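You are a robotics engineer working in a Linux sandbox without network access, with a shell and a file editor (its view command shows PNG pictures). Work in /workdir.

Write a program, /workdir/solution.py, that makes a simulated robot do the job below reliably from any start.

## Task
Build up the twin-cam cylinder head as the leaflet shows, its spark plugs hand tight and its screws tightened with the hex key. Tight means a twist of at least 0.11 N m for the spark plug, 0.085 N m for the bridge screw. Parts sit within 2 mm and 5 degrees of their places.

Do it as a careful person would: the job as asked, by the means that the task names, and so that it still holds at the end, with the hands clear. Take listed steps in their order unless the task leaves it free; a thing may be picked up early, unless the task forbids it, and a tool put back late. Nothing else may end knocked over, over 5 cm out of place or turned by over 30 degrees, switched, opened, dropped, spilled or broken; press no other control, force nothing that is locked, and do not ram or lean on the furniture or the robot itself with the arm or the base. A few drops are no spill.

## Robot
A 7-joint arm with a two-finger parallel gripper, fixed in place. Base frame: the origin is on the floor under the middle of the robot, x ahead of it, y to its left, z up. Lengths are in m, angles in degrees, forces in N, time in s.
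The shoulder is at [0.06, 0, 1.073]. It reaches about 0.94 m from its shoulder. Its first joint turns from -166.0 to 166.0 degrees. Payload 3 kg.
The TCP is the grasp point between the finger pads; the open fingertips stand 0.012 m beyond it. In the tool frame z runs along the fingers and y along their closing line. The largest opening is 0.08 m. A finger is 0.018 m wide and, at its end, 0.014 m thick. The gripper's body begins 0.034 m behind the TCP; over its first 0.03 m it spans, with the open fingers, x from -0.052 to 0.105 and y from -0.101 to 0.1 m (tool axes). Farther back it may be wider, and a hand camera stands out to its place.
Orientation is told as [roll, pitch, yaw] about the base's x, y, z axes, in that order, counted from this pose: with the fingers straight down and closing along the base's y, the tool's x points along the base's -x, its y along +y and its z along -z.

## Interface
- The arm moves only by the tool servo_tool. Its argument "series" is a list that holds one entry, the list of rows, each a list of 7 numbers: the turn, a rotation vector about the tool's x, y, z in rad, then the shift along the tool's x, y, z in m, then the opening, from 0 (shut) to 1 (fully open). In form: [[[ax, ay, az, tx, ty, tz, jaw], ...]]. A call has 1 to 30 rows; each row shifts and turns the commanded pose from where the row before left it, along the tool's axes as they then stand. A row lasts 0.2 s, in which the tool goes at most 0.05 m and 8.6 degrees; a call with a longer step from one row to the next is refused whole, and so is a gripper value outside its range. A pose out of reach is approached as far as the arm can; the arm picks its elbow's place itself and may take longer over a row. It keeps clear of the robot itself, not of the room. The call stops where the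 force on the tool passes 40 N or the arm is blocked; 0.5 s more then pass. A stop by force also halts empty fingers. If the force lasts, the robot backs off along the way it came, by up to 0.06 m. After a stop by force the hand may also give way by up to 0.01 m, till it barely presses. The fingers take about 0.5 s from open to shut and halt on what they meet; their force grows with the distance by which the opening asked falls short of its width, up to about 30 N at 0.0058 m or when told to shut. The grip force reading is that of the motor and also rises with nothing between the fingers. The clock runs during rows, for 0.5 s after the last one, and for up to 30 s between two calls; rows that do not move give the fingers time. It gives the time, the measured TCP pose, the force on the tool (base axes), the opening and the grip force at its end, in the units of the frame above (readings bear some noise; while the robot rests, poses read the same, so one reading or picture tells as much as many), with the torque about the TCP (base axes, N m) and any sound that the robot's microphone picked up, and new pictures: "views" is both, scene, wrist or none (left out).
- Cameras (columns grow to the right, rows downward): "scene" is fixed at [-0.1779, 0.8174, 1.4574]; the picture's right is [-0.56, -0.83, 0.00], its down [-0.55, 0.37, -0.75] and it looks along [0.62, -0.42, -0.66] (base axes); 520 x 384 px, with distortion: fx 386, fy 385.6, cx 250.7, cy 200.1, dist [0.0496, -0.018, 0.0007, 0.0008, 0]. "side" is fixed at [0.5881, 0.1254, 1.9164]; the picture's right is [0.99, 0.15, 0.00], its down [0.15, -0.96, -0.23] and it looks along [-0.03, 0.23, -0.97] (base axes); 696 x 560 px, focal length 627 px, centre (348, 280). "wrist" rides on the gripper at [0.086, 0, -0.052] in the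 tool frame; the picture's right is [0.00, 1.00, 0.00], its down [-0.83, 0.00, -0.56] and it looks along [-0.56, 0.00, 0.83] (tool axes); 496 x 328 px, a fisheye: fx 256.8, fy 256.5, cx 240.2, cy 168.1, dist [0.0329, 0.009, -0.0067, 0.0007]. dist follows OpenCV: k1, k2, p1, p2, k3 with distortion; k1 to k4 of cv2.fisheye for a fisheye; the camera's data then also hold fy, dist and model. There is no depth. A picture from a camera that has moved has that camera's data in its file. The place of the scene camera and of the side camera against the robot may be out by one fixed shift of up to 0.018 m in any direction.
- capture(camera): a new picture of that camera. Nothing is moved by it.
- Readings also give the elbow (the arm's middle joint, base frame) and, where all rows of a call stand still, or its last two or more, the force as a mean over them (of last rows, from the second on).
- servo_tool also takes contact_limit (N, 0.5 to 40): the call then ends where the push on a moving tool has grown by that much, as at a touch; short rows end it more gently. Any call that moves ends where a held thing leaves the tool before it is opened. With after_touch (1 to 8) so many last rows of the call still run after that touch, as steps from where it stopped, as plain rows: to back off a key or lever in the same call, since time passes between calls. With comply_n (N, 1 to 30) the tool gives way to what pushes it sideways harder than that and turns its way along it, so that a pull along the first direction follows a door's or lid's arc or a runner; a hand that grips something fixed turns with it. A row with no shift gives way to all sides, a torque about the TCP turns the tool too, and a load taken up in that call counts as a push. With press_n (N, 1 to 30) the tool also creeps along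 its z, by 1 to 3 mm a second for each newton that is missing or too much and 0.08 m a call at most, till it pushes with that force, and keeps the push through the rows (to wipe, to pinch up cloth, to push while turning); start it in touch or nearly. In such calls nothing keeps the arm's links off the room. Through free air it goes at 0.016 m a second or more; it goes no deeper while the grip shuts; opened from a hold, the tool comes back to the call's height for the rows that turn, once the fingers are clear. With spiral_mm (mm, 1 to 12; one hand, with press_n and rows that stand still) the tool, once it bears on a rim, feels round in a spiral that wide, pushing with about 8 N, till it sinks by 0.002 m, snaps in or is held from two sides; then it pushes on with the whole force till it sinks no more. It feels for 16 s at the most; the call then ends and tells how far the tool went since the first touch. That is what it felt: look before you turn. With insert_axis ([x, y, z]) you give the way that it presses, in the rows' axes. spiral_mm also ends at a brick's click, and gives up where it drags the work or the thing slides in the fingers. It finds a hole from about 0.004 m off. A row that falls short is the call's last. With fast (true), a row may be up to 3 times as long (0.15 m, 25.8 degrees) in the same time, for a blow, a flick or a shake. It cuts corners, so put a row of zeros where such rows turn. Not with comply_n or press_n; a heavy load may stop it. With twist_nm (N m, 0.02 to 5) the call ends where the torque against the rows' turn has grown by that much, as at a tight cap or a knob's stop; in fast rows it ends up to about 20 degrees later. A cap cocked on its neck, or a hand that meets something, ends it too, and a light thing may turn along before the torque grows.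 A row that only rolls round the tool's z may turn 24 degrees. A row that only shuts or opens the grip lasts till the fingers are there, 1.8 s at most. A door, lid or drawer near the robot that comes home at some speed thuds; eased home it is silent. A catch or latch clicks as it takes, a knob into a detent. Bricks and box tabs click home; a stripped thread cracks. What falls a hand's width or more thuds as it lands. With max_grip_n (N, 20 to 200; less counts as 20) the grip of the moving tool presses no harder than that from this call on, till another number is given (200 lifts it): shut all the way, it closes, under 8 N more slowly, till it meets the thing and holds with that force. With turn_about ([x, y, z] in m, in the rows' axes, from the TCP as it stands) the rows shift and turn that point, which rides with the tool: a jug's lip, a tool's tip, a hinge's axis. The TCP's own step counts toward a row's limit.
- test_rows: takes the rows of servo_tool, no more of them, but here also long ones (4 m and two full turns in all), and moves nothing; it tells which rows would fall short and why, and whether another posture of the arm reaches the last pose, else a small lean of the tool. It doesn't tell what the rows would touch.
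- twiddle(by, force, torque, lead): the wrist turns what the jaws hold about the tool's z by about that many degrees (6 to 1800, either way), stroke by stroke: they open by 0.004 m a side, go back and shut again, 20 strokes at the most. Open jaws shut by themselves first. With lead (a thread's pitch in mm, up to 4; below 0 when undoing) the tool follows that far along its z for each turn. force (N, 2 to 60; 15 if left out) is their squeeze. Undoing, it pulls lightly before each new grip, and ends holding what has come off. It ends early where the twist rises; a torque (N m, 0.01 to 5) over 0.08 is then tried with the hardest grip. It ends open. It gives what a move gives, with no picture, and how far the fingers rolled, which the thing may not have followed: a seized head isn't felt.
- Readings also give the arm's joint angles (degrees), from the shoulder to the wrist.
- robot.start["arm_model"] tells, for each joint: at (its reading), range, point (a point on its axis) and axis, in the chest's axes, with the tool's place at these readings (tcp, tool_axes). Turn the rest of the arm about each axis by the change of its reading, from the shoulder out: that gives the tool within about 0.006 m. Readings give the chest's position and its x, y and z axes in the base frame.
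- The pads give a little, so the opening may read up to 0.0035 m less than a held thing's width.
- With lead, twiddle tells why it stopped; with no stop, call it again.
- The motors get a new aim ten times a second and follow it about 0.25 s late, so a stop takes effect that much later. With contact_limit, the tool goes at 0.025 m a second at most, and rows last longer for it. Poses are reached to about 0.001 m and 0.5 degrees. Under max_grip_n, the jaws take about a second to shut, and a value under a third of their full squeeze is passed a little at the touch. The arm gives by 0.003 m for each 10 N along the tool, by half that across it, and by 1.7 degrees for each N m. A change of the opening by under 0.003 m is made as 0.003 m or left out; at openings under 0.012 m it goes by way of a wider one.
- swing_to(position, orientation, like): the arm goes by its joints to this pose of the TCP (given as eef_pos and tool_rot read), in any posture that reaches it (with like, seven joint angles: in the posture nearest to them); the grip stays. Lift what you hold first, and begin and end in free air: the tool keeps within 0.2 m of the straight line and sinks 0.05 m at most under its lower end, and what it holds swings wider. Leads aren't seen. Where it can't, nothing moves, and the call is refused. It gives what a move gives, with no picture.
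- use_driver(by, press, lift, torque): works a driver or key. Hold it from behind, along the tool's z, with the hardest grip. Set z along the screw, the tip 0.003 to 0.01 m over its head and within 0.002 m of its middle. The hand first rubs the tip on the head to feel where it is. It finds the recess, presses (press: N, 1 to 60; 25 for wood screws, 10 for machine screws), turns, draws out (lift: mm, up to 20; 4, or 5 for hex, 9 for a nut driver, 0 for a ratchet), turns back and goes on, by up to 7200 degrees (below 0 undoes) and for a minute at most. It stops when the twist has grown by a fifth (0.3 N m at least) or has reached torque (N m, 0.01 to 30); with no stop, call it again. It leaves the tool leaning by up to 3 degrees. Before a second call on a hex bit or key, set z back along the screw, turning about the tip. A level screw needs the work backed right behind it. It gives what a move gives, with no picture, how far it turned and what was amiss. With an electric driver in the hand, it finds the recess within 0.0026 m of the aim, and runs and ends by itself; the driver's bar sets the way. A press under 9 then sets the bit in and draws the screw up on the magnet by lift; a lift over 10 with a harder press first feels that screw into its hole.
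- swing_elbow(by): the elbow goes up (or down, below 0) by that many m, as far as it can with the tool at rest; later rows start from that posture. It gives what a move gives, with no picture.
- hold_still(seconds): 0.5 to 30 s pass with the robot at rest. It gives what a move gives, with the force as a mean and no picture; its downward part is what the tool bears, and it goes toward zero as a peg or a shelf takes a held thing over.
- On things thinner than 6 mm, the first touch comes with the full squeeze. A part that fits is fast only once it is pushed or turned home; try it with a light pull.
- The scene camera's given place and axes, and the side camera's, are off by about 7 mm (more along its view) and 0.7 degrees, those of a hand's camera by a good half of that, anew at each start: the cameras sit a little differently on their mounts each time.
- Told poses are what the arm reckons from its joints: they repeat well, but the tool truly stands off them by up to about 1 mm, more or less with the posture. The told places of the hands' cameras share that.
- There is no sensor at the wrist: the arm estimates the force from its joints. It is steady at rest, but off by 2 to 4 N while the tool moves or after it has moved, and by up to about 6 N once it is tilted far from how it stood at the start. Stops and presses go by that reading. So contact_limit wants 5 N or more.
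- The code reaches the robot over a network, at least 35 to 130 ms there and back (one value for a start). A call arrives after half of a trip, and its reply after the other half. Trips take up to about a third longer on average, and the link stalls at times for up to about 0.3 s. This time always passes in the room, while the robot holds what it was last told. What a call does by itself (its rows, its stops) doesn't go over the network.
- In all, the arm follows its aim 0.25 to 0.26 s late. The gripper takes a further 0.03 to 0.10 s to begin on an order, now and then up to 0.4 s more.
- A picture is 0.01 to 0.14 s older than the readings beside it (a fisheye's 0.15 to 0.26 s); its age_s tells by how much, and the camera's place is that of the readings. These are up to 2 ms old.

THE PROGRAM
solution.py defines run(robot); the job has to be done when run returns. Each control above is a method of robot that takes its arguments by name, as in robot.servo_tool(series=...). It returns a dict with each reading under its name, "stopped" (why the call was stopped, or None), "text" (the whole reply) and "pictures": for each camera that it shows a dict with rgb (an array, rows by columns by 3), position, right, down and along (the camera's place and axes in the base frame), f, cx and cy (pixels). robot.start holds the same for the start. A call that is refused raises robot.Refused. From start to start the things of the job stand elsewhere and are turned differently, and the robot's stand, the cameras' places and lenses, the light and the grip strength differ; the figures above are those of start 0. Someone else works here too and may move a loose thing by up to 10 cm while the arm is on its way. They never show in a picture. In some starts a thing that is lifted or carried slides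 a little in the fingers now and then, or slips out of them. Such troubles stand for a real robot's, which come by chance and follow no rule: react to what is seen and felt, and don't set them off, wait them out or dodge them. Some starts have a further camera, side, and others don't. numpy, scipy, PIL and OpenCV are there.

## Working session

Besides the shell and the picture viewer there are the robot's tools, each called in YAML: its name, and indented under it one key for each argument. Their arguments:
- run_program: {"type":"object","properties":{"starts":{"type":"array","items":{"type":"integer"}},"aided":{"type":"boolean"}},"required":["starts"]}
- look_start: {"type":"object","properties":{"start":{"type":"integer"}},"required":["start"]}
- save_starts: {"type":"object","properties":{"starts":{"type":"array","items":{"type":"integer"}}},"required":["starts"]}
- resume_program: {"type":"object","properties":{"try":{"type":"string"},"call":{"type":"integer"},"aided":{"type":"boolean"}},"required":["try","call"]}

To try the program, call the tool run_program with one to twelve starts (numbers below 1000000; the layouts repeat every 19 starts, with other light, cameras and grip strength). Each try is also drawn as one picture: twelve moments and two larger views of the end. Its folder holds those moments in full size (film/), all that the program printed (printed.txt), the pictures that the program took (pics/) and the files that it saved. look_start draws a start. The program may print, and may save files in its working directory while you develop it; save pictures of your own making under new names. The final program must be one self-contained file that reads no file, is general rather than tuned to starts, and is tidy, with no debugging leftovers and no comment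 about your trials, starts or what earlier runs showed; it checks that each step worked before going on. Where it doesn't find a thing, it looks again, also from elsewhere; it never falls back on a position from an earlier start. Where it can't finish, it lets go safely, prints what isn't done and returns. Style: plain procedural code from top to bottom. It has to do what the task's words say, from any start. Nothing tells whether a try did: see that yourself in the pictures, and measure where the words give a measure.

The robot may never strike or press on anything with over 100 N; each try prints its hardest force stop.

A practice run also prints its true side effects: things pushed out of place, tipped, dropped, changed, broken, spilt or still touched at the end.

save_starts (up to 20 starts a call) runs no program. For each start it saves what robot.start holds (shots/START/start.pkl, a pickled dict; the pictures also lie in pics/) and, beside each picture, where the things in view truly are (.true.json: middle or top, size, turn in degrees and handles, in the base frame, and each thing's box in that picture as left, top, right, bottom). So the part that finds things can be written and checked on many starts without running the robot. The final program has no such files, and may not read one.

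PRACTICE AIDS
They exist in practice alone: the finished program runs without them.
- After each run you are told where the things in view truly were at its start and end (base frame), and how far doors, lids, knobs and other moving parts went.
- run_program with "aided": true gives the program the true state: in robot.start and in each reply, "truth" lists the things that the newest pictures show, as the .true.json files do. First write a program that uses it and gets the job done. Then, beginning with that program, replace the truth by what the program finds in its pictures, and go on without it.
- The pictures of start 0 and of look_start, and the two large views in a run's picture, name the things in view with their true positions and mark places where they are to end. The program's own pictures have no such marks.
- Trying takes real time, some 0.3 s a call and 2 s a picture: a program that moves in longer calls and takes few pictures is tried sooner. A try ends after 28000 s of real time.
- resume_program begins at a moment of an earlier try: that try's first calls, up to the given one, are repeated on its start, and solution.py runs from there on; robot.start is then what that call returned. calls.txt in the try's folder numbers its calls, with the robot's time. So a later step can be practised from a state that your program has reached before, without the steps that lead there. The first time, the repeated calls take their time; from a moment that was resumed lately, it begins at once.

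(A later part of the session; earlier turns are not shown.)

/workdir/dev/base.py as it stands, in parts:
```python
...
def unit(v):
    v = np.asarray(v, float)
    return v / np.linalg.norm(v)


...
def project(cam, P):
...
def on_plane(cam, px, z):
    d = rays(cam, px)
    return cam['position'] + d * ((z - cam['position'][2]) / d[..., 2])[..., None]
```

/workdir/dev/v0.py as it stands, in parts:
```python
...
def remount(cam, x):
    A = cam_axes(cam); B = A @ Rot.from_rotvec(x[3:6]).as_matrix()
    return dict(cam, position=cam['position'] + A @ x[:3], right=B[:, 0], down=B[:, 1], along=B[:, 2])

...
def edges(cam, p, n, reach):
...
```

View /tmp/a.png

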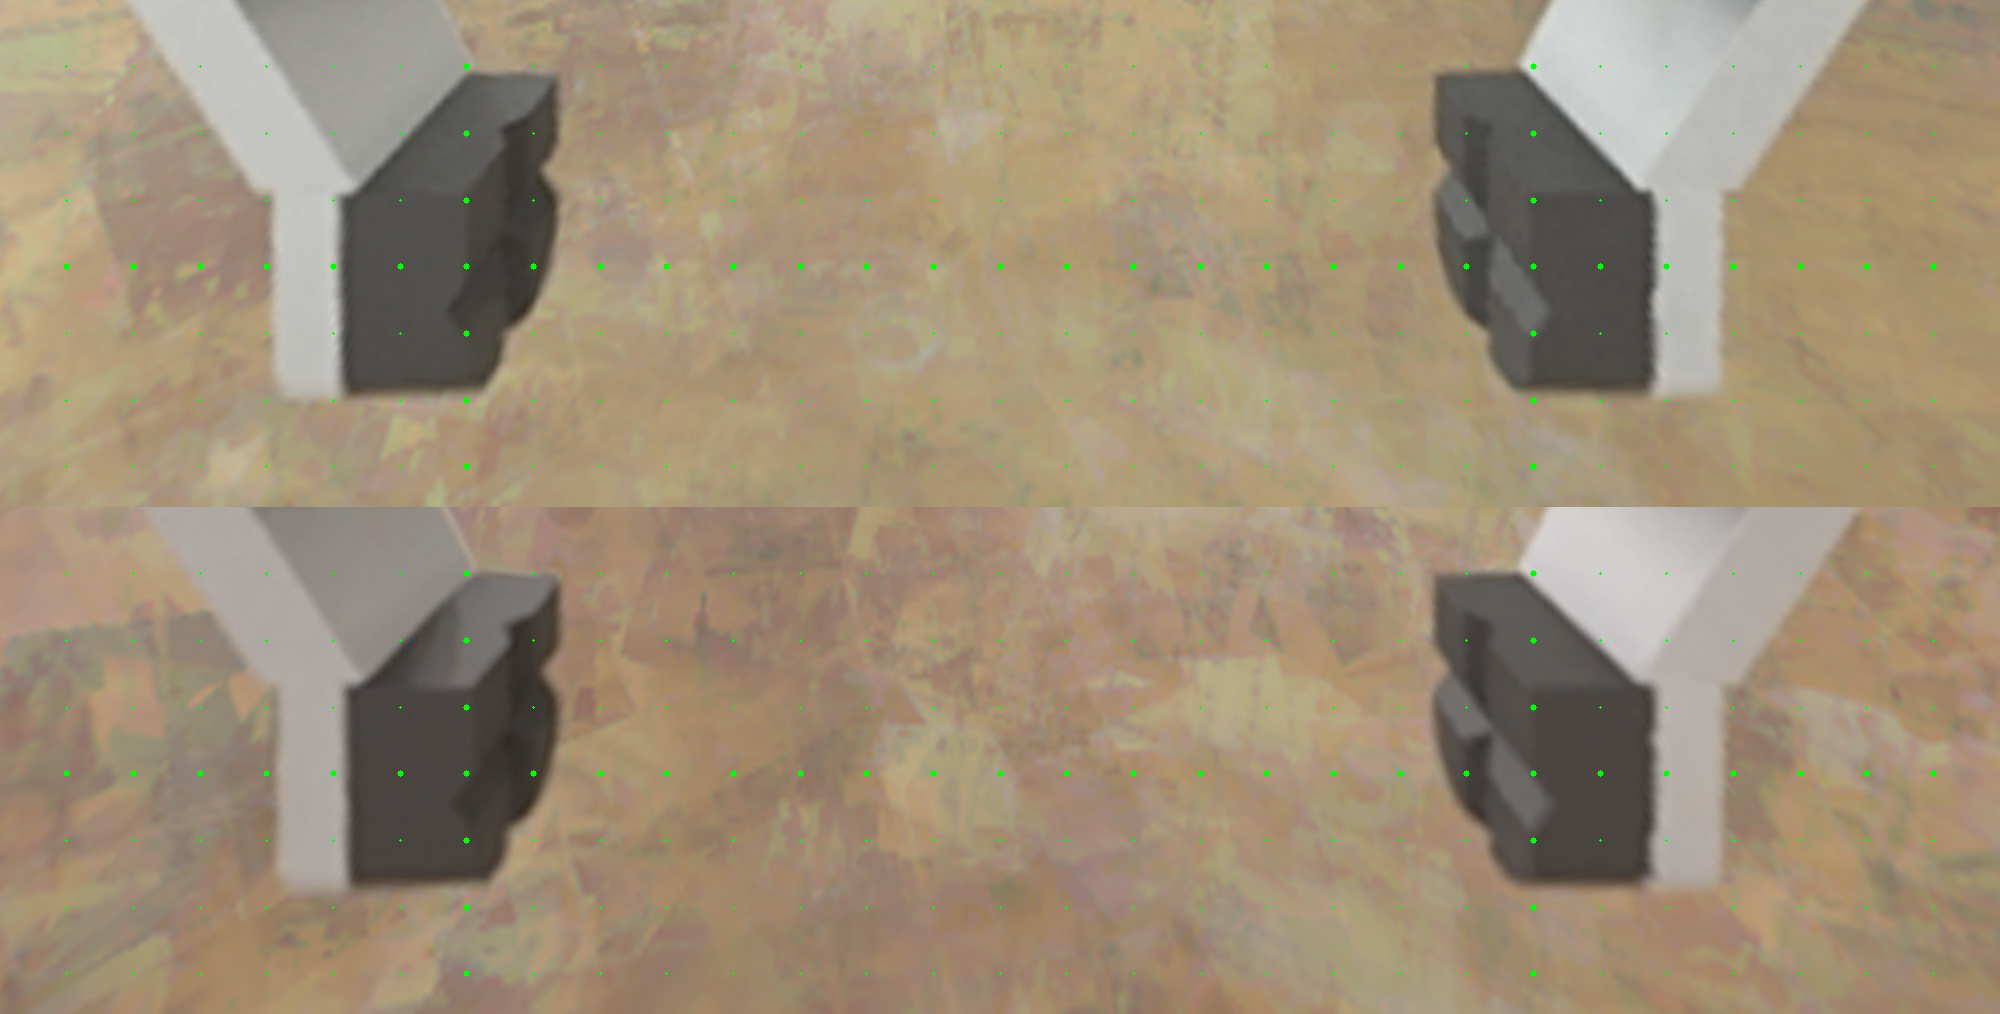

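```bash
cd /workdir/dev && python3 -c "
from base import *
import pickle, math
for i in range(19):
    s=pickle.load(open(f'../shots/{i}/start.pkl','rb'))
    out=[]
    for n in ('side','scene','wrist'):
        c=s['pictures'][n]; im=c['rgb'].astype(float)
        r,g,b=im[...,0],im[...,1],im[...,2]
        m=((r>2.6*g)&(r>2.6*b)&(r>70)).astype(np.uint8)
        k,lab,st,cen=cv2.connectedComponentsWithStats(m)
        if k<2: continue
        j=1+st[1:,4].argmax()
        P=on_plane(c,np.argwhere(lab==j)[:,::-1],0.851)[:,:2]
        m=P.mean(0); u=np.linalg.svd(P-m)[2][0]
        az=math.degrees(math.atan2(m[1],m[0]-0.06))
        out.append(f'{n} {np.round(m,3)} r {math.hypot(m[0]-0.06,m[1]):.3f} rel {(math.degrees(math.atan2(u[1],u[0]))-az+90)%180-90:.0f} n{st[j,4]}')
    print(i,' | '.join(out[:2]))
"
```

```text
0 side [0.937 0.212] r 0.902 rel -68 n408 | scene [0.32  0.786] r 0.828 rel -48 n94
1 side [0.894 0.175] r 0.852 rel -72 n369 | scene [0.903 0.185] r 0.863 rel -65 n84
2 side [ 0.676 -0.542] r 0.821 rel -47 n261 | scene [ 0.663 -0.528] r 0.801 rel -49 n246
3 side [ 0.738 -0.393] r 0.784 rel -65 n575 | scene [ 0.733 -0.393] r 0.779 rel -65 n56
4 side [ 0.849 -0.071] r 0.792 rel -28 n219 | scene [ 0.852 -0.07 ] r 0.795 rel -27 n197
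5 side [0.747 0.278] r 0.741 rel -66 n526 | scene [0.297 0.772] r 0.808 rel -62 n31
6 side [0.639 0.199] r 0.612 rel -65 n355 | scene [0.2   0.832] r 0.843 rel -64 n86
7 side [ 0.54  -0.216] r 0.526 rel -89 n339 | scene [ 0.53  -0.203] r 0.512 rel 87 n246
8 side [0.748 0.334] r 0.765 rel -61 n293 | scene [0.748 0.329] r 0.762 rel -59 n250
9 side [ 0.783 -0.503] r 0.881 rel -68 n249 | scene [ 0.778 -0.515] r 0.884 rel -72 n224
10 side [ 0.734 -0.474] r 0.824 rel -30 n294 | scene [0.697 0.314] r 0.710 rel -45 n95
11 side [0.86  0.162] r 0.817 rel -51 n332 | scene [0.321 0.597] r 0.651 rel -65 n26
12 side [0.874 0.145] r 0.827 rel -55 n499 | scene [0.859 0.135] r 0.811 rel -55 n322
13 side [0.715 0.025] r 0.655 rel -40 n450 | scene [0.107 0.636] r 0.638 rel -56 n60
14 side [ 0.571 -0.061] r 0.515 rel 66 n425 | scene [0.557 0.758] r 0.907 rel -75 n74
15 side [ 0.714 -0.507] r 0.828 rel -16 n383 | scene [ 0.707 -0.503] r 0.819 rel -16 n79
16 side [0.911 0.074] r 0.855 rel -32 n370 | scene [0.338 0.686] r 0.740 rel -23 n72
17 side [0.67 0.18] r 0.636 rel -71 n481 | scene [0.665 0.188] r 0.633 rel -71 n55
18 side [ 0.822 -0.483] r 0.903 rel -51 n409 | scene [0.489 0.464] r 0.632 rel -57 n66
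```

```bash
cd /workdir/dev && cat > meas.py <<'EOF'
from v0 import *
Z = pickle.load(open('Z.pkl', 'rb'))
def L(n, run='003_start2', s=2): return remount(pickle.load(open(f'../runs/{run}/{n}.pkl', 'rb')), Z[s][:6])
def slab(c, o, u, half, res=0.000125, v=None):
    o = np.array(o, float); u = unit(u)
    if v is None: v = unit(np.cross(c['position'] - o, u))
    X, Y = np.meshgrid(np.arange(-half[0], half[0], res), np.arange(half[1], -half[1], -res))
    px = project(c, o + X[..., None] * u + Y[..., None] * np.array(v)).astype(np.float32)
    im = cv2.remap(c['rgb'], px[..., 0], px[..., 1], cv2.INTER_CUBIC)[:, :, ::-1]
    im = (255 * (im / 255.) ** 0.7).astype(np.uint8).copy()
    for x in range(-200, 201, 5):
        for y in range(-100, 101, 5):
            p = (int(round((x / 1000 + half[0]) / res)), int(round((half[1] - y / 1000) / res)))
            cv2.circle(im, p, 3 if x == 0 and y == 0 else 2 if x % 10 == 0 and y % 10 == 0 else 1, (0, 0, 255) if x % 50 == 0 else (0, 255, 0), -1)
    return im
def d(a): return np.array([np.cos(np.radians(a)), np.sin(np.radians(a)), 0])
def stack(ims, out='/tmp/a.png'):
    W = max(i.shape[1] for i in ims)
    cv2.imwrite(out, np.vstack([np.pad(i, ((0, 4), (0, W - i.shape[1]), (0, 0))) for i in ims]))
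if __name__ == '__main__':
    a = slab(L('plug'), [0.706, -0.297, 0.75], d(-17), (0.045, 0.016), 0.0001)
    b = slab(L('screw'), [0.601, -0.452, 0.744], d(18), (0.025, 0.016), 0.0001)
    t = slab(L('tappets'), [0.55, 0.041, 0.764], d(0), (0.025, 0.016), 0.0001, v=d(90))
    stack([np.hstack([a, b, t]),
      slab(L('cams'), [0.677, 0.13, 0.776], d(-102), (0.12, 0.028)),
      slab(L('cams'), [0.754, 0.108, 0.776], d(-102), (0.12, 0.028)),
      slab(L('bridge'), [0.647, -0.388, 0.758], d(17), (0.08, 0.015), v=d(107))])
EOF
python3 meas.py
```

```text
(no output)
```

View /tmp/a.png

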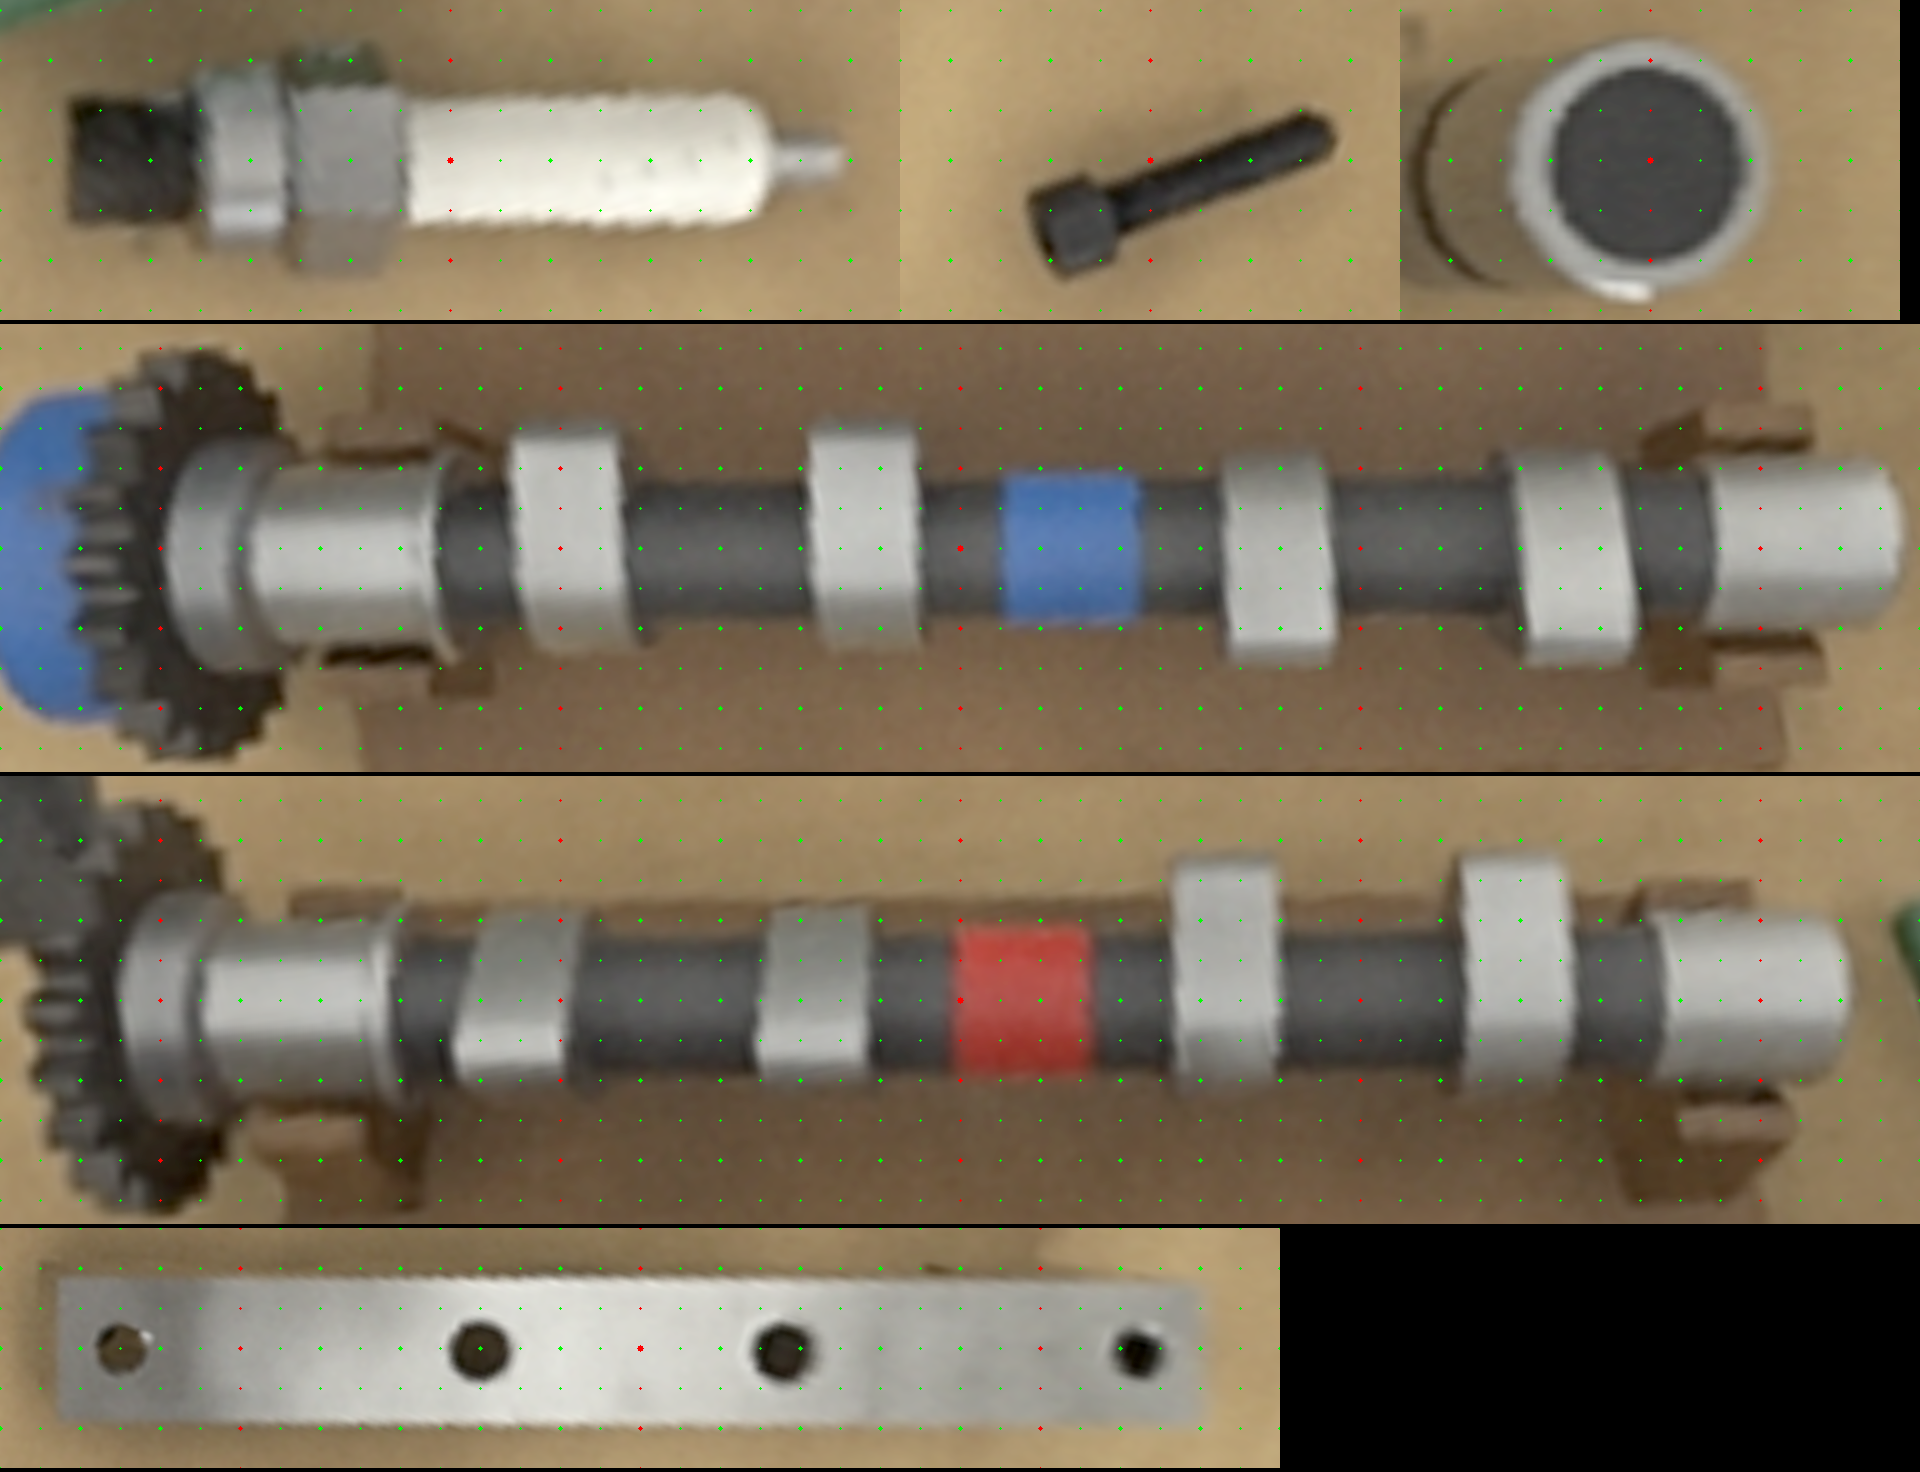

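```bash
mkdir -p /workdir/src && cd /workdir/src && cat > 10_geometry.py <<'EOF'
"""Builds up the twin-cam cylinder head: plugs, tappets, camshafts, bridges, screws.

Lengths are in m and angles in degrees; a pose is a 4 x 4 matrix in the base frame.
"""
import cv2
import numpy as np
from scipy.ndimage import gaussian_filter1d, map_coordinates
from scipy.optimize import least_squares
from scipy.spatial.transform import Rotation

X, Y, Z = np.eye(3)
SHOULDER = np.array([0.06, 0.0, 1.073])

arm = {}        # the robot, its newest readings and its kinematics
room = {}       # the camera's mount, the head's pose, the bench's height
things = []     # what has been found: kind, pose, and whether it is fitted


class Trouble(Exception):
    """A step did not work out."""


# ---------------------------------------------------------------- poses

def unit(v):
    v = np.asarray(v, float)
    return v / (np.linalg.norm(v, axis=-1, keepdims=True) + 1e-12)


def frame(rotation=np.eye(3), place=(0, 0, 0)):
    pose = np.eye(4)
    pose[:3, :3], pose[:3, 3] = rotation, place
    return pose


def shift(*place):
    return frame(place=np.ravel(place))


def turn(axis, degrees):
    return frame(Rotation.from_rotvec(unit(axis) * np.radians(degrees)).as_matrix())


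def nudge(x):
    """The pose of a shift x[:3] and a rotation vector x[3:6] (rad)."""
    return frame(Rotation.from_rotvec(x[3:6]).as_matrix(), x[:3])


def inverse(pose):
    return np.linalg.inv(pose)


def apply(pose, points):
    return np.asarray(points, float) @ pose[:3, :3].T + pose[:3, 3]


def angle(a, b):
    return np.degrees(np.arccos(np.clip((unit(a) * unit(b)).sum(-1), -1, 1)))


def heading(v):
    return np.degrees(np.arctan2(v[1], v[0]))


def wrap(degrees):
    return (degrees + 180) % 360 - 180


def azimuth(place):
    return heading(place - SHOULDER)


def radius(place):
    return np.linalg.norm((place - SHOULDER)[..., :2], axis=-1)


def apart(a, b):
    """How far two poses differ: m and degrees."""
    d = inverse(a) @ b
    return np.linalg.norm(d[:3, 3]), np.degrees(Rotation.from_matrix(d[:3, :3]).magnitude())


def swing(a, b):
    """The shortest turn that takes direction a to direction b."""
    across = np.cross(a, b)
    return turn(across if np.linalg.norm(across) > 1e-9 else X, angle(a, b))


DOWN = turn(Y, 180)     # the tool with its fingers straight down


def posture(place, spin, lean=0.0):
    """A tool pose: spun from the radial direction, its fingers leaning outward."""
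    return shift(place) @ turn(Z, azimuth(place)) @ turn(Y, -lean) @ turn(Z, spin) @ DOWN


# ---------------------------------------------------------------- cameras

def camera(picture):
    axes = np.array([picture['right'], picture['down'], picture['along']], float).T
    return dict(rgb=picture['rgb'].astype(np.float32),
                pose=frame(Rotation.from_matrix(axes).as_matrix(), picture['position']),
                focal=np.array([picture['f'], picture.get('fy', picture['f'])]),
                centre=np.array([picture['cx'], picture['cy']]),
                dist=np.array(picture.get('dist', np.zeros(5)), float),
                fisheye=picture.get('model') == 'fisheye')


def project(cam, points):
    q = apply(inverse(cam['pose']), points)
    k, r = cam['dist'], np.hypot(q[..., 0], q[..., 1]) + 1e-12
    if cam['fisheye']:
        t = np.minimum(np.arctan2(r, q[..., 2]), 1.45)
        bent = t * (1 + k[0] * t ** 2 + k[1] * t ** 4 + k[2] * t ** 6 + k[3] * t ** 8)
    else:
        t = np.minimum(r / np.maximum(q[..., 2], 1e-6), 1.5)
        bent = t * (1 + k[0] * t ** 2 + k[1] * t ** 4)
    return cam['centre'] + cam['focal'] * q[..., :2] * (bent / r)[..., None]


def rays(cam, pixels):
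    u = (np.asarray(pixels, float) - cam['centre']) / cam['focal']
    k, bent = cam['dist'], np.linalg.norm(u, axis=-1) + 1e-12
    t = bent
    for _ in range(8):
        higher = k[2] * t ** 6 + k[3] * t ** 8 if cam['fisheye'] else 0
        t = bent / (1 + k[0] * t ** 2 + k[1] * t ** 4 + higher)
    t = t if cam['fisheye'] else np.arctan(t)
    local = np.concatenate([u * (np.sin(t) / bent)[..., None], np.cos(t)[..., None]], -1)
    return local @ cam['pose'][:3, :3].T


def on_level(cam, pixels, z):
    way, eye = rays(cam, pixels), cam['pose'][:3, 3]
    return eye + way * ((z - eye[2]) / np.minimum(way[..., 2], -1e-3))[..., None]


def sample(image, pixels):
    """The image's values at these pixels; zero outside it."""
    flat = pixels.reshape(-1, pixels.shape[-2], 2).astype(np.float32)
    values = cv2.remap(image, flat[..., 0], flat[..., 1], cv2.INTER_LINEAR)
    return values.reshape(pixels.shape[:-1] + image.shape[2:])


def grid(half_x, half_y, step):
    x, y = np.meshgrid(np.arange(-half_x, half_x + step / 2, step), np.arange(-half_y, half_y + step / 2, step))
    return np.stack([x, y, 0 * x], -1)


EOF
cat > 20_arm.py <<'EOF'
# ---------------------------------------------------------------- the arm

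def call(name, **arguments):
    """Use one of the robot's controls and keep its readings."""
    reply = getattr(arm['robot'], name)(**arguments)
    take_readings(reply)
    return reply


def take_readings(reply):
    if 'eef_pos' in reply:
        rotation = Rotation.from_euler('xyz', reply['tool_rot'], degrees=True).as_matrix()
        arm.update(pose=frame(rotation, reply['eef_pos']) @ DOWN, opening=reply['opening'],
                   force=np.array(reply['wrist_force']), joints=np.array(reply['joint angles']))


def chain(joints):
    """Tool poses, joint axes and joint points for rows of joint angles."""
    model = arm['model']
    rotation, offset = np.tile(np.eye(3), (len(joints), 1, 1)), np.tile(arm['chest'], (len(joints), 1))
    axes, points = [], []
    for j in range(7):
        axes.append(rotation @ unit(model['axis'][j]))
        points.append(rotation @ np.array(model['point'][j]) + offset)
        step = Rotation.from_rotvec(axes[j] * np.radians(joints[:, j:j + 1] - model['at'][j])).as_matrix()
        rotation = step @ rotation
        offset = np.einsum('nij,nj->ni', step, offset - points[j]) + points[j]
    poses = np.tile(np.eye(4), (len(joints), 1, 1))
    poses[:, :3, :3] = rotation @ Rotation.from_matrix(np.array(model['tool_axes']).T).as_matrix()
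    poses[:, :3, 3] = rotation @ np.array(model['tcp']) + offset
    return poses, np.stack(axes, 1), np.stack(points, 1)


def spin_of(pose):
    """The tool's turn about its own axis, counted from the radial direction, within the last joint's range."""
    upright = swing(pose[:3, 2], -Z) @ pose
    return wrap(heading(-upright[:3, 0]) - azimuth(pose[:3, 3]) - 45) + 45


def solve_joints(poses, seeds=None):
    """Joint angles, elbow up, for each tool pose, and whether the pose is reached well inside the joints' ranges."""
    poses = np.array(poses)
    low, high = np.array(arm['model']['range']).T + [[7], [-7]]
    high[3], low[3] = 168, 29
    easy = np.array([[azimuth(p[:3, 3]), 30, 0, 105, 0, 50, -spin_of(p)] for p in poses])
    joints = np.clip(easy if seeds is None else seeds, low, high)
    for n in range(45):
        now, axes, points = chain(joints)
        miss = np.concatenate([poses[:, :3, 3] - now[:, :3, 3], 0.2 * Rotation.from_matrix(
            poses[:, :3, :3] @ now[:, :3, :3].transpose(0, 2, 1)).as_rotvec()], 1)
        slope = np.concatenate([np.cross(axes, now[:, None, :3, 3] - points), 0.2 * axes], 2).transpose(0, 2, 1)
        pull = np.radians(easy - joints) * np.array([0.1, 0, 0.3, 0, 0.05, 0, 0]) * (n < 25 and seeds is None)
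        free = np.ones_like(joints)
        for _ in range(2):
            used = slope * free[:, None]
            rest = miss - np.einsum('nij,nj->ni', used, pull)
            gain = np.linalg.solve(used @ used.transpose(0, 2, 1) + 2e-4 * np.eye(6), rest[..., None])
            step = np.degrees((used.transpose(0, 2, 1) @ gain)[..., 0] + pull * free)
            free = free * ~(((joints <= low) & (step < 0)) | ((joints >= high) & (step > 0)))
        step *= np.minimum(1, 15 / (np.abs(step).max(1, keepdims=True) + 1e-9))
        joints = np.clip(joints + step, low, high)
    return joints, np.linalg.norm(miss, axis=1) < 0.0004


def rows_along(poses, step=0.04, start=None):
    """Rows that take the tool through these poses in straight lines."""
    rows, here = [], arm['pose'] if start is None else start
    for goal in poses:
        spin = Rotation.from_matrix(here[:3, :3].T @ goal[:3, :3]).as_rotvec()
        way = goal[:3, 3] - here[:3, 3]
        n = int(max(1, np.ceil(np.linalg.norm(way) / step), np.ceil(np.degrees(np.linalg.norm(spin)) / 8)))
        for i in range(n):
            axes = here[:3, :3] @ Rotation.from_rotvec(spin * i / n).as_matrix()
            rows.append([*map(float, spin / n), *map(float, axes.T @ way / n), arm['jaw']])
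        here = goal
    return rows


def still(n=1):
    return [[0.0] * 6 + [arm['jaw']] for _ in range(n)]


def send(rows, **options):
    for i in range(0, len(rows), 30):
        reply = call('servo_tool', series=[rows[i:i + 30]], **options)
        if reply['stopped']:
            break
    return reply


def move(*poses, step=0.04):
    """Go through free air in straight lines."""
    reply = send(rows_along(poses, step))
    if reply['stopped'] or apart(arm['pose'], poses[-1])[0] > 0.008:
        raise Trouble('the arm did not get there: %s' % reply['stopped'])


def settle(goal, tolerance=0.0004):
    """Come to a pose exactly. The arm ignores very short steps, so it comes in anew from a little above."""
    for _ in range(4):
        off, askew = apart(arm['pose'], goal)
        if off < tolerance and askew < 0.3:
            return
        above = shift(0, 0, 0.004) @ goal
        wide = [above @ turn((1, 1, 1), 1.5)] if askew >= 0.3 else []
        if send(rows_along(wide + [above, goal]) + still())['stopped']:
            raise Trouble('the arm met something')


def set_jaws(opening, **options):
    arm['jaw'] = float(np.clip(opening / 0.08, 0, 1))
    return send(still(3), **options)


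def touch(goal, limit=6, step=0.002):
    """Go slowly toward a pose; tells whether something was met on the way."""
    return bool(send(rows_along([goal], step), contact_limit=limit)['stopped'])


def arc(start, goal, level):
    """Poses from start to goal at this height, round the robot's stand and within the wrist's turning range."""
    ends = []
    for pose in (start, goal):
        place = pose[:3, 3]
        local = turn(Z, -azimuth(place)) @ pose
        lean = Rotation.from_matrix(swing(-Z, local[:3, 2])[:3, :3]).as_rotvec()
        ends.append(np.array([radius(place), azimuth(place), spin_of(pose), *lean]))
    change = np.abs(ends[1] - ends[0])
    n = int(1 + max(change[0] / 0.04, change[1] / 3, change[2] / 7, np.degrees(np.linalg.norm(change[3:])) / 6))
    poses = []
    for share in np.linspace(0, 1, n + 1):
        r, around, spin, *lean = ends[0] + share * (ends[1] - ends[0])
        r -= max(0, min(r, max(ends[0][0], ends[1][0])) - 0.7) * min(1, 3 * np.sin(np.pi * share)) * (change[1:3].max() > 20)
        poses.append(shift(SHOULDER[0], SHOULDER[1], level) @ turn(Z, around) @ shift(r, 0, 0)
                     @ nudge([0, 0, 0, *lean]) @ turn(Z, spin) @ DOWN)
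    return poses


EOF
cat > 30_edges.py <<'EOF'
# ---------------------------------------------------------------- fitting outlines to pictures
# A mark is a row of nine numbers: a point of an outline, the outline's direction there, and the
# change of colour that is to be expected from its left side to its right side.

LIGHTER = np.full(3, 3 ** -0.5)
WARMER = unit([1, 0.2, -1.2])


def line_marks(a, b, change, n):
    a, b = np.array(a, float), np.array(b, float)
    points = a + ((np.arange(n) + 0.5) / n)[:, None] * (b - a)
    return np.hstack([points, np.tile(unit(b - a), (n, 1)), np.tile(change, (n, 1))])


def ring_marks(centre, r, change, n):
    """Marks round a level circle; the change is from inside to outside."""
    a = np.linspace(0, 2 * np.pi, n, endpoint=False)
    out = np.stack([np.cos(a), np.sin(a), 0 * a], 1)
    return np.hstack([centre + r * out, np.cross(Z, out), np.tile(change, (n, 1))])


def rectangle_marks(centre, half_x, half_y, change, step):
    """Marks round a level rectangle; the change is from inside to outside."""
    corners = centre + np.array([[-1, -1, 0], [1, -1, 0], [1, 1, 0], [-1, 1, 0]]) * [half_x, half_y, 0]
    return np.vstack([line_marks(a, b, change, max(3, int(np.linalg.norm(b - a) / step)))
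                      for a, b in zip(corners, np.roll(corners, -1, 0))])


def find_edges(cam, marks, pose, reach):
    """Look across each mark for its edge. Gives the pixels found, their normals, which marks show, and which were found."""
    at = project(cam, apply(pose, marks[:, :3]))
    along = unit(project(cam, apply(pose, marks[:, :3] + 1e-4 * marks[:, 3:6])) - at)
    across = np.stack([-along[:, 1], along[:, 0]], 1)
    steps = np.arange(-reach - 2, reach + 2.01, 0.25)
    profile = sample(cam['rgb'], at[:, None] + steps[None, :, None] * across[:, None])
    slope = 4 * gaussian_filter1d((profile * marks[:, None, 6:]).sum(2), 2.5, axis=1, order=1)[:, 7:-7]
    steps, every = steps[7:-7], np.arange(len(at))
    peaks = (slope[:, 1:-1] >= slope[:, :-2]) & (slope[:, 1:-1] >= slope[:, 2:])
    best = (slope[:, 1:-1] * peaks * np.exp(-0.5 * (steps[1:-1] / reach) ** 2)).argmax(1) + 1
    before, top, after = slope[every, best - 1], slope[every, best], slope[every, best + 1]
    offset = steps[best] + 0.125 * np.clip((before - after) / np.minimum(before - 2 * top + after, -1e-6), -2, 2)
    shows = sample(cam['clear'], at[None])[0] > 0.99
    return at + offset[:, None] * across, across, shows, shows & peaks[every, best - 1] & (top > 4)


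def fit_pose(cams, outline, pose, slack, reaches=(6, 4, 2.5, 2), axes=None):
    """Move a pose so that the outline lies on edges in the pictures.

    outline(eye) gives the marks as seen from a point in the thing's own frame. slack tells how far the
    pose may be out: three shifts (m) and three turns (degrees) along the axes, about their origin.
    Gives the pose, and the share of the marks in view that lie on an edge.
    """
    axes = shift(pose[:3, 3]) if axes is None else axes
    scale = np.concatenate([slack[:3], np.radians(slack[3:])])
    local, x, share = inverse(axes) @ pose, np.zeros(6), 0.0
    for reach in reaches:
        seen, shown = [], 0
        for cam in cams:
            marks = outline(apply(inverse(pose), cam['pose'][:3, 3]))
            pixels, across, shows, found = find_edges(cam, marks, pose, reach)
            seen.append((cam, marks[found, :3], pixels[found], across[found]))
            shown += shows.sum()

        def misses(x):
            moved = axes @ nudge(x * scale) @ local
            return np.concatenate([((project(c, apply(moved, p)) - q) * n).sum(1) for c, p, q, n in seen])

        if len(misses(x)) < 8:
            return pose, 0.0
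        for _ in range(5):
            miss = misses(x)
            slope = np.stack([(misses(x + 1e-3 * e) - miss) / 1e-3 for e in np.eye(6)], 1)
            weighted = slope.T / (1 + (miss / (0.25 * reach)) ** 2)
            x = x - np.linalg.solve(weighted @ slope + np.eye(6), weighted @ miss + x)
        pose = axes @ nudge(x * scale) @ local
        share = (np.abs(misses(x)) < 0.9).sum() / max(shown, 1)
    return pose, share


def best_shift(cam, marks, pose, reach):
    """The shift in pixels that brings the marks onto the strongest edges."""
    at = project(cam, apply(pose, marks[:, :3]))
    along = unit(project(cam, apply(pose, marks[:, :3] + 1e-4 * marks[:, 3:6])) - at)
    across = 2 * np.stack([-along[:, 1], along[:, 0]], 1)
    soft = cv2.GaussianBlur(cam['rgb'], (0, 0), 1.2)
    shifts = grid(reach, reach, 1)[..., :2].reshape(-1, 1, 2)
    change = ((sample(soft, at + across + shifts) - sample(soft, at - across + shifts)) * marks[:, 6:]).sum(2)
    return shifts[(np.clip(change, -50, 50) * sample(cam['clear'], at + shifts)).sum(1).argmax(), 0]


EOF
cat > 40_head.py <<'EOF'
# ---------------------------------------------------------------- the head and the hand's camera
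# The head's frame: the origin is in the middle of its deck, x runs along the camshafts, away from
# their gears, and y toward the inlet side.

DECK = 0.081            # the deck's height over the bench
WALL = 0.0225           # the height of the bearing walls, and of the camshafts' axes, over the deck
WALL_X, CAM_Y, SCREW_Y, DOWEL_Y, PLUG_X = 0.088, 0.043, 0.064, 0.019, 0.042
BORE_X = (-0.0595, -0.0245, 0.0245, 0.0595)


def head_marks():
    marks = [ring_marks(np.array([x, side * CAM_Y, -0.0007]), r, LIGHTER, 24)
             for x in BORE_X for side, r in ((1, 0.0154), (-1, 0.0134))]
    for side in (-1, 1):
        marks.append(ring_marks(np.array([side * PLUG_X, 0, -0.0007]), 0.0072, LIGHTER, 24))
        marks.append(rectangle_marks(np.array([0, side * 0.0625, 0]), 0.0065, 0.0052,
                                     unit([1, 0.4, 0] if side > 0 else [0, 0.7, 0.7]), 0.002))
        marks += [ring_marks(np.array([side * WALL_X, y, WALL - 0.0003]), 0.003, LIGHTER, 12) for y in (-SCREW_Y, SCREW_Y)]
    return np.vstack(marks)


def pad_marks(opening):
    """Where the dark pads meet the white fingers, in the tool's frame."""
    marks = []
    for side in (-1, 1):
        y = side * (opening / 2 + PAD[0])
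        marks.append(line_marks((0.009, y, -0.004), (0.009, y, 0.007), side * LIGHTER, 10))
        y = side * (opening / 2 + PAD[1])
        marks.append(line_marks((-0.007, y, PAD[2]), (0.008, y, PAD[2]), side * LIGHTER, 10))
        y = side * opening / 2
        marks.append(line_marks((0.009, y + side * 0.001, PAD[3]), (0.009, y + side * 0.008, PAD[3]), -side * LIGHTER, 6))
    return np.vstack(marks)


PAD = [0.0092, 0.0085, -0.0058, 0.0091]


def mount_camera(cam):
    """Put a picture of the hand's camera in its true place, and mask out the hand."""
    cam['tool'] = cam['told'] @ inverse(room['told mount'])
    cam['pose'] = cam['tool'] @ room['mount']
    clear = np.zeros(cam['rgb'].shape[:2], np.uint8)
    clear[4:-4, 4:-4] = 1
    half = cam['opening'] / 2
    for side in (-1, 1):
        for lump in ([(-0.0005, -0.006), (-0.0005, 0.012), (0.015, 0.012), (0.016, -0.006)],
                     [(0.008, -0.006), (0.016, -0.006), (0.028, -0.022), (0.028, -0.04), (0, -0.04), (0.008, -0.02)]):
            points = [(x, side * (half + y), z) for y, z in lump for x in (-0.0095, 0.0095)]
            cv2.fillConvexPoly(clear, cv2.convexHull(project(cam, apply(cam['tool'], points)).astype(np.int32)), 0)
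    rim = [(-0.02, y, -0.033) for y in np.linspace(-0.11, 0.11, 23)] + [(0.03, y, -0.033) for y in (0.11, 0, -0.11)]
    cv2.fillPoly(clear, [project(cam, apply(cam['tool'], rim)).astype(np.int32)], 0)
    cam['clear'] = cv2.erode(clear, np.ones((3, 3), np.uint8)).astype(np.float32)
    return cam


def look():
    """A picture from the hand's camera, with the arm at rest."""
    cam = camera(send(still(2), views='wrist')['pictures']['wrist'])
    cam.update(told=cam['pose'], opening=arm['opening'], reading=arm['pose'])
    return mount_camera(cam)


def spot_green_plate(cam):
    """Where a picture shows the head's green base plate, or None."""
    r, g, b = cv2.GaussianBlur(cam['rgb'], (0, 0), 0.8).transpose(2, 0, 1)
    pixels = np.argwhere((g > 1.25 * r) & (g > 1.1 * b) & (g > 20))[:, ::-1]
    points = on_level(cam, pixels, room['bench'] + 0.005)
    points = points[(radius(points) < 1.0) & (radius(points) > 0.25), :2]
    if len(points) < 60:
        return None
    points = points[np.linalg.norm(points - np.median(points, 0), axis=1) < 0.25]
    return np.array([*cv2.minEnclosingCircle(points.astype(np.float32))[0], room['bench'] + DECK]) if len(points) > 50 else None


def match_deck(cam, guess):
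    """The head's rough pose from the pattern of its bores, and how well that pattern matches."""
    patch = grid(0.074, 0.07, 0.002)
    pattern = np.ones(patch.shape[:2], np.float32)
    for x, y, r, shade in ([(x, CAM_Y, 0.0155, 0.5) for x in BORE_X] + [(x, -CAM_Y, 0.0135, 0.5) for x in BORE_X]
                           + [(x, 0, 0.007, 0.1) for x in (-PLUG_X, PLUG_X)]):
        pattern[np.linalg.norm(patch - [x, y, 0], axis=2) < r] = shade
    pattern, grey, best = cv2.GaussianBlur(pattern, (0, 0), 1), cam['rgb'].min(2), (0, None)
    for yaw in range(0, 180, 2):
        area = apply(shift(guess) @ turn(Z, yaw), grid(0.2, 0.2, 0.002))
        match = cv2.matchTemplate(sample(grey, project(cam, area)), pattern, cv2.TM_CCOEFF_NORMED)
        row, column = np.unravel_index(match.argmax(), match.shape)
        if match[row, column] > best[0]:
            best = match[row, column], shift(area[row + len(patch) // 2, column + len(patch[0]) // 2]) @ turn(Z, yaw)
    if best[1] is None:
        return best
    label = grid(0.006, 0.006, 0.002)
    inlet, exhaust = (sample(cam['rgb'], project(cam, apply(best[1], label + [0, y, 0]))).mean((0, 1)) for y in (0.0625, -0.0625))
    return best[0], best[1] @ turn(Z, 0 if (exhaust - inlet) @ WARMER > 0 else 180)


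def calibrate(cams):
    """Find the camera's true mount and the head's pose together, from the bores and the finger pads in all pictures."""
    marks = head_marks()
    mounts = np.array([inverse(cam['reading']) @ cam['told'] for cam in cams])
    room['told mount'] = frame(Rotation.from_matrix(mounts[:, :3, :3]).mean().as_matrix(), mounts[:, :3, 3].mean(0))
    for first in (True, False, False):
        seen, shares = [], []
        for cam in map(mount_camera, cams):
            pads, whole = pad_marks(cam['opening']), dict(cam, clear=np.ones_like(cam['clear']))
            for view, outline, pose, slack in ((cam, marks, room['head'], (0.01, 0.01, 0.01, 1, 1, 2)),
                                               (whole, pads, cam['tool'], (0.008, 0.008, 0.008, 0.1, 0.1, 0.5))):
                if first:
                    middle = apply(pose, outline[:, :3].mean(0))
                    way = rays(view, project(view, middle) + best_shift(view, outline, pose, 32))
                    eye = cam['pose'][:3, 3]
                    pose = shift(eye + way * np.linalg.norm(middle - eye) - middle) @ pose
                pose, share = fit_pose([view], lambda eye: outline, pose, slack, (9, 6, 4, 2.5, 2) if first else (3, 2))
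                pixels, across, _, found = find_edges(view, outline, pose, 2)
                if share > 0.4:
                    seen.append((cam, outline is pads, outline[found, :3], pixels[found], across[found]))
                shares.append(share)

        def misses(x):
            mount, head = room['mount'] @ nudge(x), room['head'] @ nudge([*x[6:9], 0, 0, x[9]])
            parts = [((project(dict(cam, pose=cam['tool'] @ mount), apply(cam['tool'] if on_hand else head, points)) - pixels)
                      * across).sum(1) * (1.5 if on_hand else 1) for cam, on_hand, points, pixels, across in seen]
            return np.concatenate(parts + [x * 50])

        x = least_squares(misses, np.zeros(10), loss='soft_l1', f_scale=0.7, x_scale=0.001).x
        room['mount'], room['head'] = room['mount'] @ nudge(x), room['head'] @ nudge([*x[6:9], 0, 0, x[9]])
    room['bench'] = room['head'][2, 3] - DECK
    return np.median(shares) > 0.5 and np.median(np.abs(misses(np.zeros(10)))) < 0.8


EOF
cd ../dev && cat > lib.py <<'EOF'
import glob, pickle, sys
import numpy as np
np.set_printoptions(suppress=True, linewidth=170)
for _f in sorted(glob.glob('/workdir/src/[0-9]*.py')):
    exec(compile(open(_f).read(), _f, 'exec'))

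def load_old(f):
    c = pickle.load(open(f, 'rb')); cam = camera(c)
    cam.update(told=cam['pose'], opening=0.08, reading=frame(c['R'], c['tcp']))
    return cam

def draw(cam, items, scale=3, crop=None):
    im = cv2.resize(np.clip(cam['rgb'], 0, 255).astype(np.uint8)[:, :, ::-1], None, fx=scale, fy=scale, interpolation=cv2.INTER_CUBIC)
    allp = []
    for pts, col in items:
        px = project(cam, pts); allp.append(px)
        for p in px:
            cv2.circle(im, tuple(np.round((p + 0.5) * scale - 0.5).astype(int)), 1, col, -1)
    if crop:
        m = np.vstack(allp); c = ((m.min(0) + m.max(0)) / 2 * scale).astype(int)
        im = np.pad(im, ((crop[1], crop[1]), (crop[0], crop[0]), (0, 0)))
        c = np.clip(c, 0, [496 * scale, 328 * scale])
        im = im[c[1] + crop[1] // 2:c[1] + crop[1] // 2 + crop[1], c[0] + crop[0] // 2:c[0] + crop[0] // 2 + crop[0]]
    return np.ascontiguousarray(im[::-1, ::-1])

def sheet(ims, cols, out='/tmp/a.png'):
    H = max(i.shape[0] for i in ims); W = max(i.shape[1] for i in ims)
    o = np.zeros((H * ((len(ims) + cols - 1) // cols), W * cols, 3), np.uint8)
    for k, i in enumerate(ims):
        o[(k // cols) * H:(k // cols) * H + i.shape[0], (k % cols) * W:(k % cols) * W + i.shape[1]] = i
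    cv2.imwrite(out, o)

def label(im, s):
    cv2.putText(im, s, (3, 13), cv2.FONT_HERSHEY_SIMPLEX, 0.45, (0, 255, 255), 1); return im
EOF
cat > t1.py <<'EOF'
from lib import *
import time
ims=[]
for s in (2,0,4,8):
    st=pickle.load(open(f'../shots/{s}/start.pkl','rb'))
    room['bench']=0.74
    g=spot_green_plate(camera(st['pictures']['scene']))
    cams=[load_old(f) for f in sorted(glob.glob(f'../runs/005_start{s}/h_*.pkl'))]
    room['told mount']=room['mount']=inverse(cams[0]['reading'])@cams[0]['told']
    t=time.time()
    sc,room['head']=match_deck(mount_camera(cams[0]),g)
    ok=calibrate(cams)
    print(s,ok,round(sc,2),np.round(room['head'][:3,3],4),round(heading(room['head'][:3,0]),2),np.round(room['mount'][:3,3]*1000,2),round(time.time()-t,1))
    D=[];E=[]
    for c in map(mount_camera,cams):
        p,sh=fit_pose([c],lambda e:head_marks(),room['head'],(.003,.003,.003,.01,.01,.5),(3,2))
        D.append([*((p-room['head'])[:3,3]*1000),sh])
        w=dict(c,clear=np.ones_like(c['clear'])); m=pad_marks(0.08)
        px,ac,_,f=find_edges(w,m,c['tool'],2)
        e=((px-project(c,apply(c['tool'],m[:,:3])))*ac).sum(1); e[~f]=np.nan
        E.append([np.nanmedian(e[a:b]) for a,b in ((0,10),(10,20),(20,26),(26,36),(36,46),(46,52))])
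    print('  rms',np.round(np.sqrt((np.array(D)**2).mean(0)),2),'pads',np.round(np.nanmedian(E,0),2))
    c=cams[2]; c2=dict(c,rgb=c['rgb']*(0.6+0.4*c['clear'][...,None]))
    ims.append(draw(c2,[(apply(room['head'],head_marks()[:,:3]),(0,255,0)),(apply(c['tool'],pad_marks(0.08)[:,:3]),(0,0,255))],2))
    pickle.dump(dict(room),open(f'room{s}.pkl','wb'))
sheet(ims,2)
EOF
python3 t1.py 2>&1 | grep -v -i warn
```

```text
  E.append([np.nanmedian(e[a:b]) for a,b in ((0,10),(10,20),(20,26),(26,36),(36,46),(46,52))])
2 True 0.75 [ 0.66   -0.1504  0.8215] -89.93 [ 89.07  -0.51 -56.82] 3.4
  rms [0.17 0.13 0.26 0.94] pads [-0.16  0.09 -0.11  0.19 -0.08  0.04]
0 True 0.83 [0.6445 0.431  0.822 ] -45.06 [ 81.76   0.45 -47.48] 3.2
  rms [0.33 0.23 0.59 0.88] pads [-0.11 -0.03 -0.24  0.14 -0.11  0.12]
4 True 0.8 [0.6085 0.184  0.822 ] -45.0 [ 89.62  -1.55 -53.6 ] 3.0
  rms [0.12 0.17 0.2  0.95] pads [-0.07  0.1  -0.19  0.15 -0.01  0.1 ]
8 True 0.71 [0.4656 0.5378 0.8221] -44.93 [ 85.62  -3.36 -46.14] 3.4
  rms [0.24 0.19 0.36 0.89] pads [-0.1   0.14  0.17  0.08  0.27 -0.15]
```

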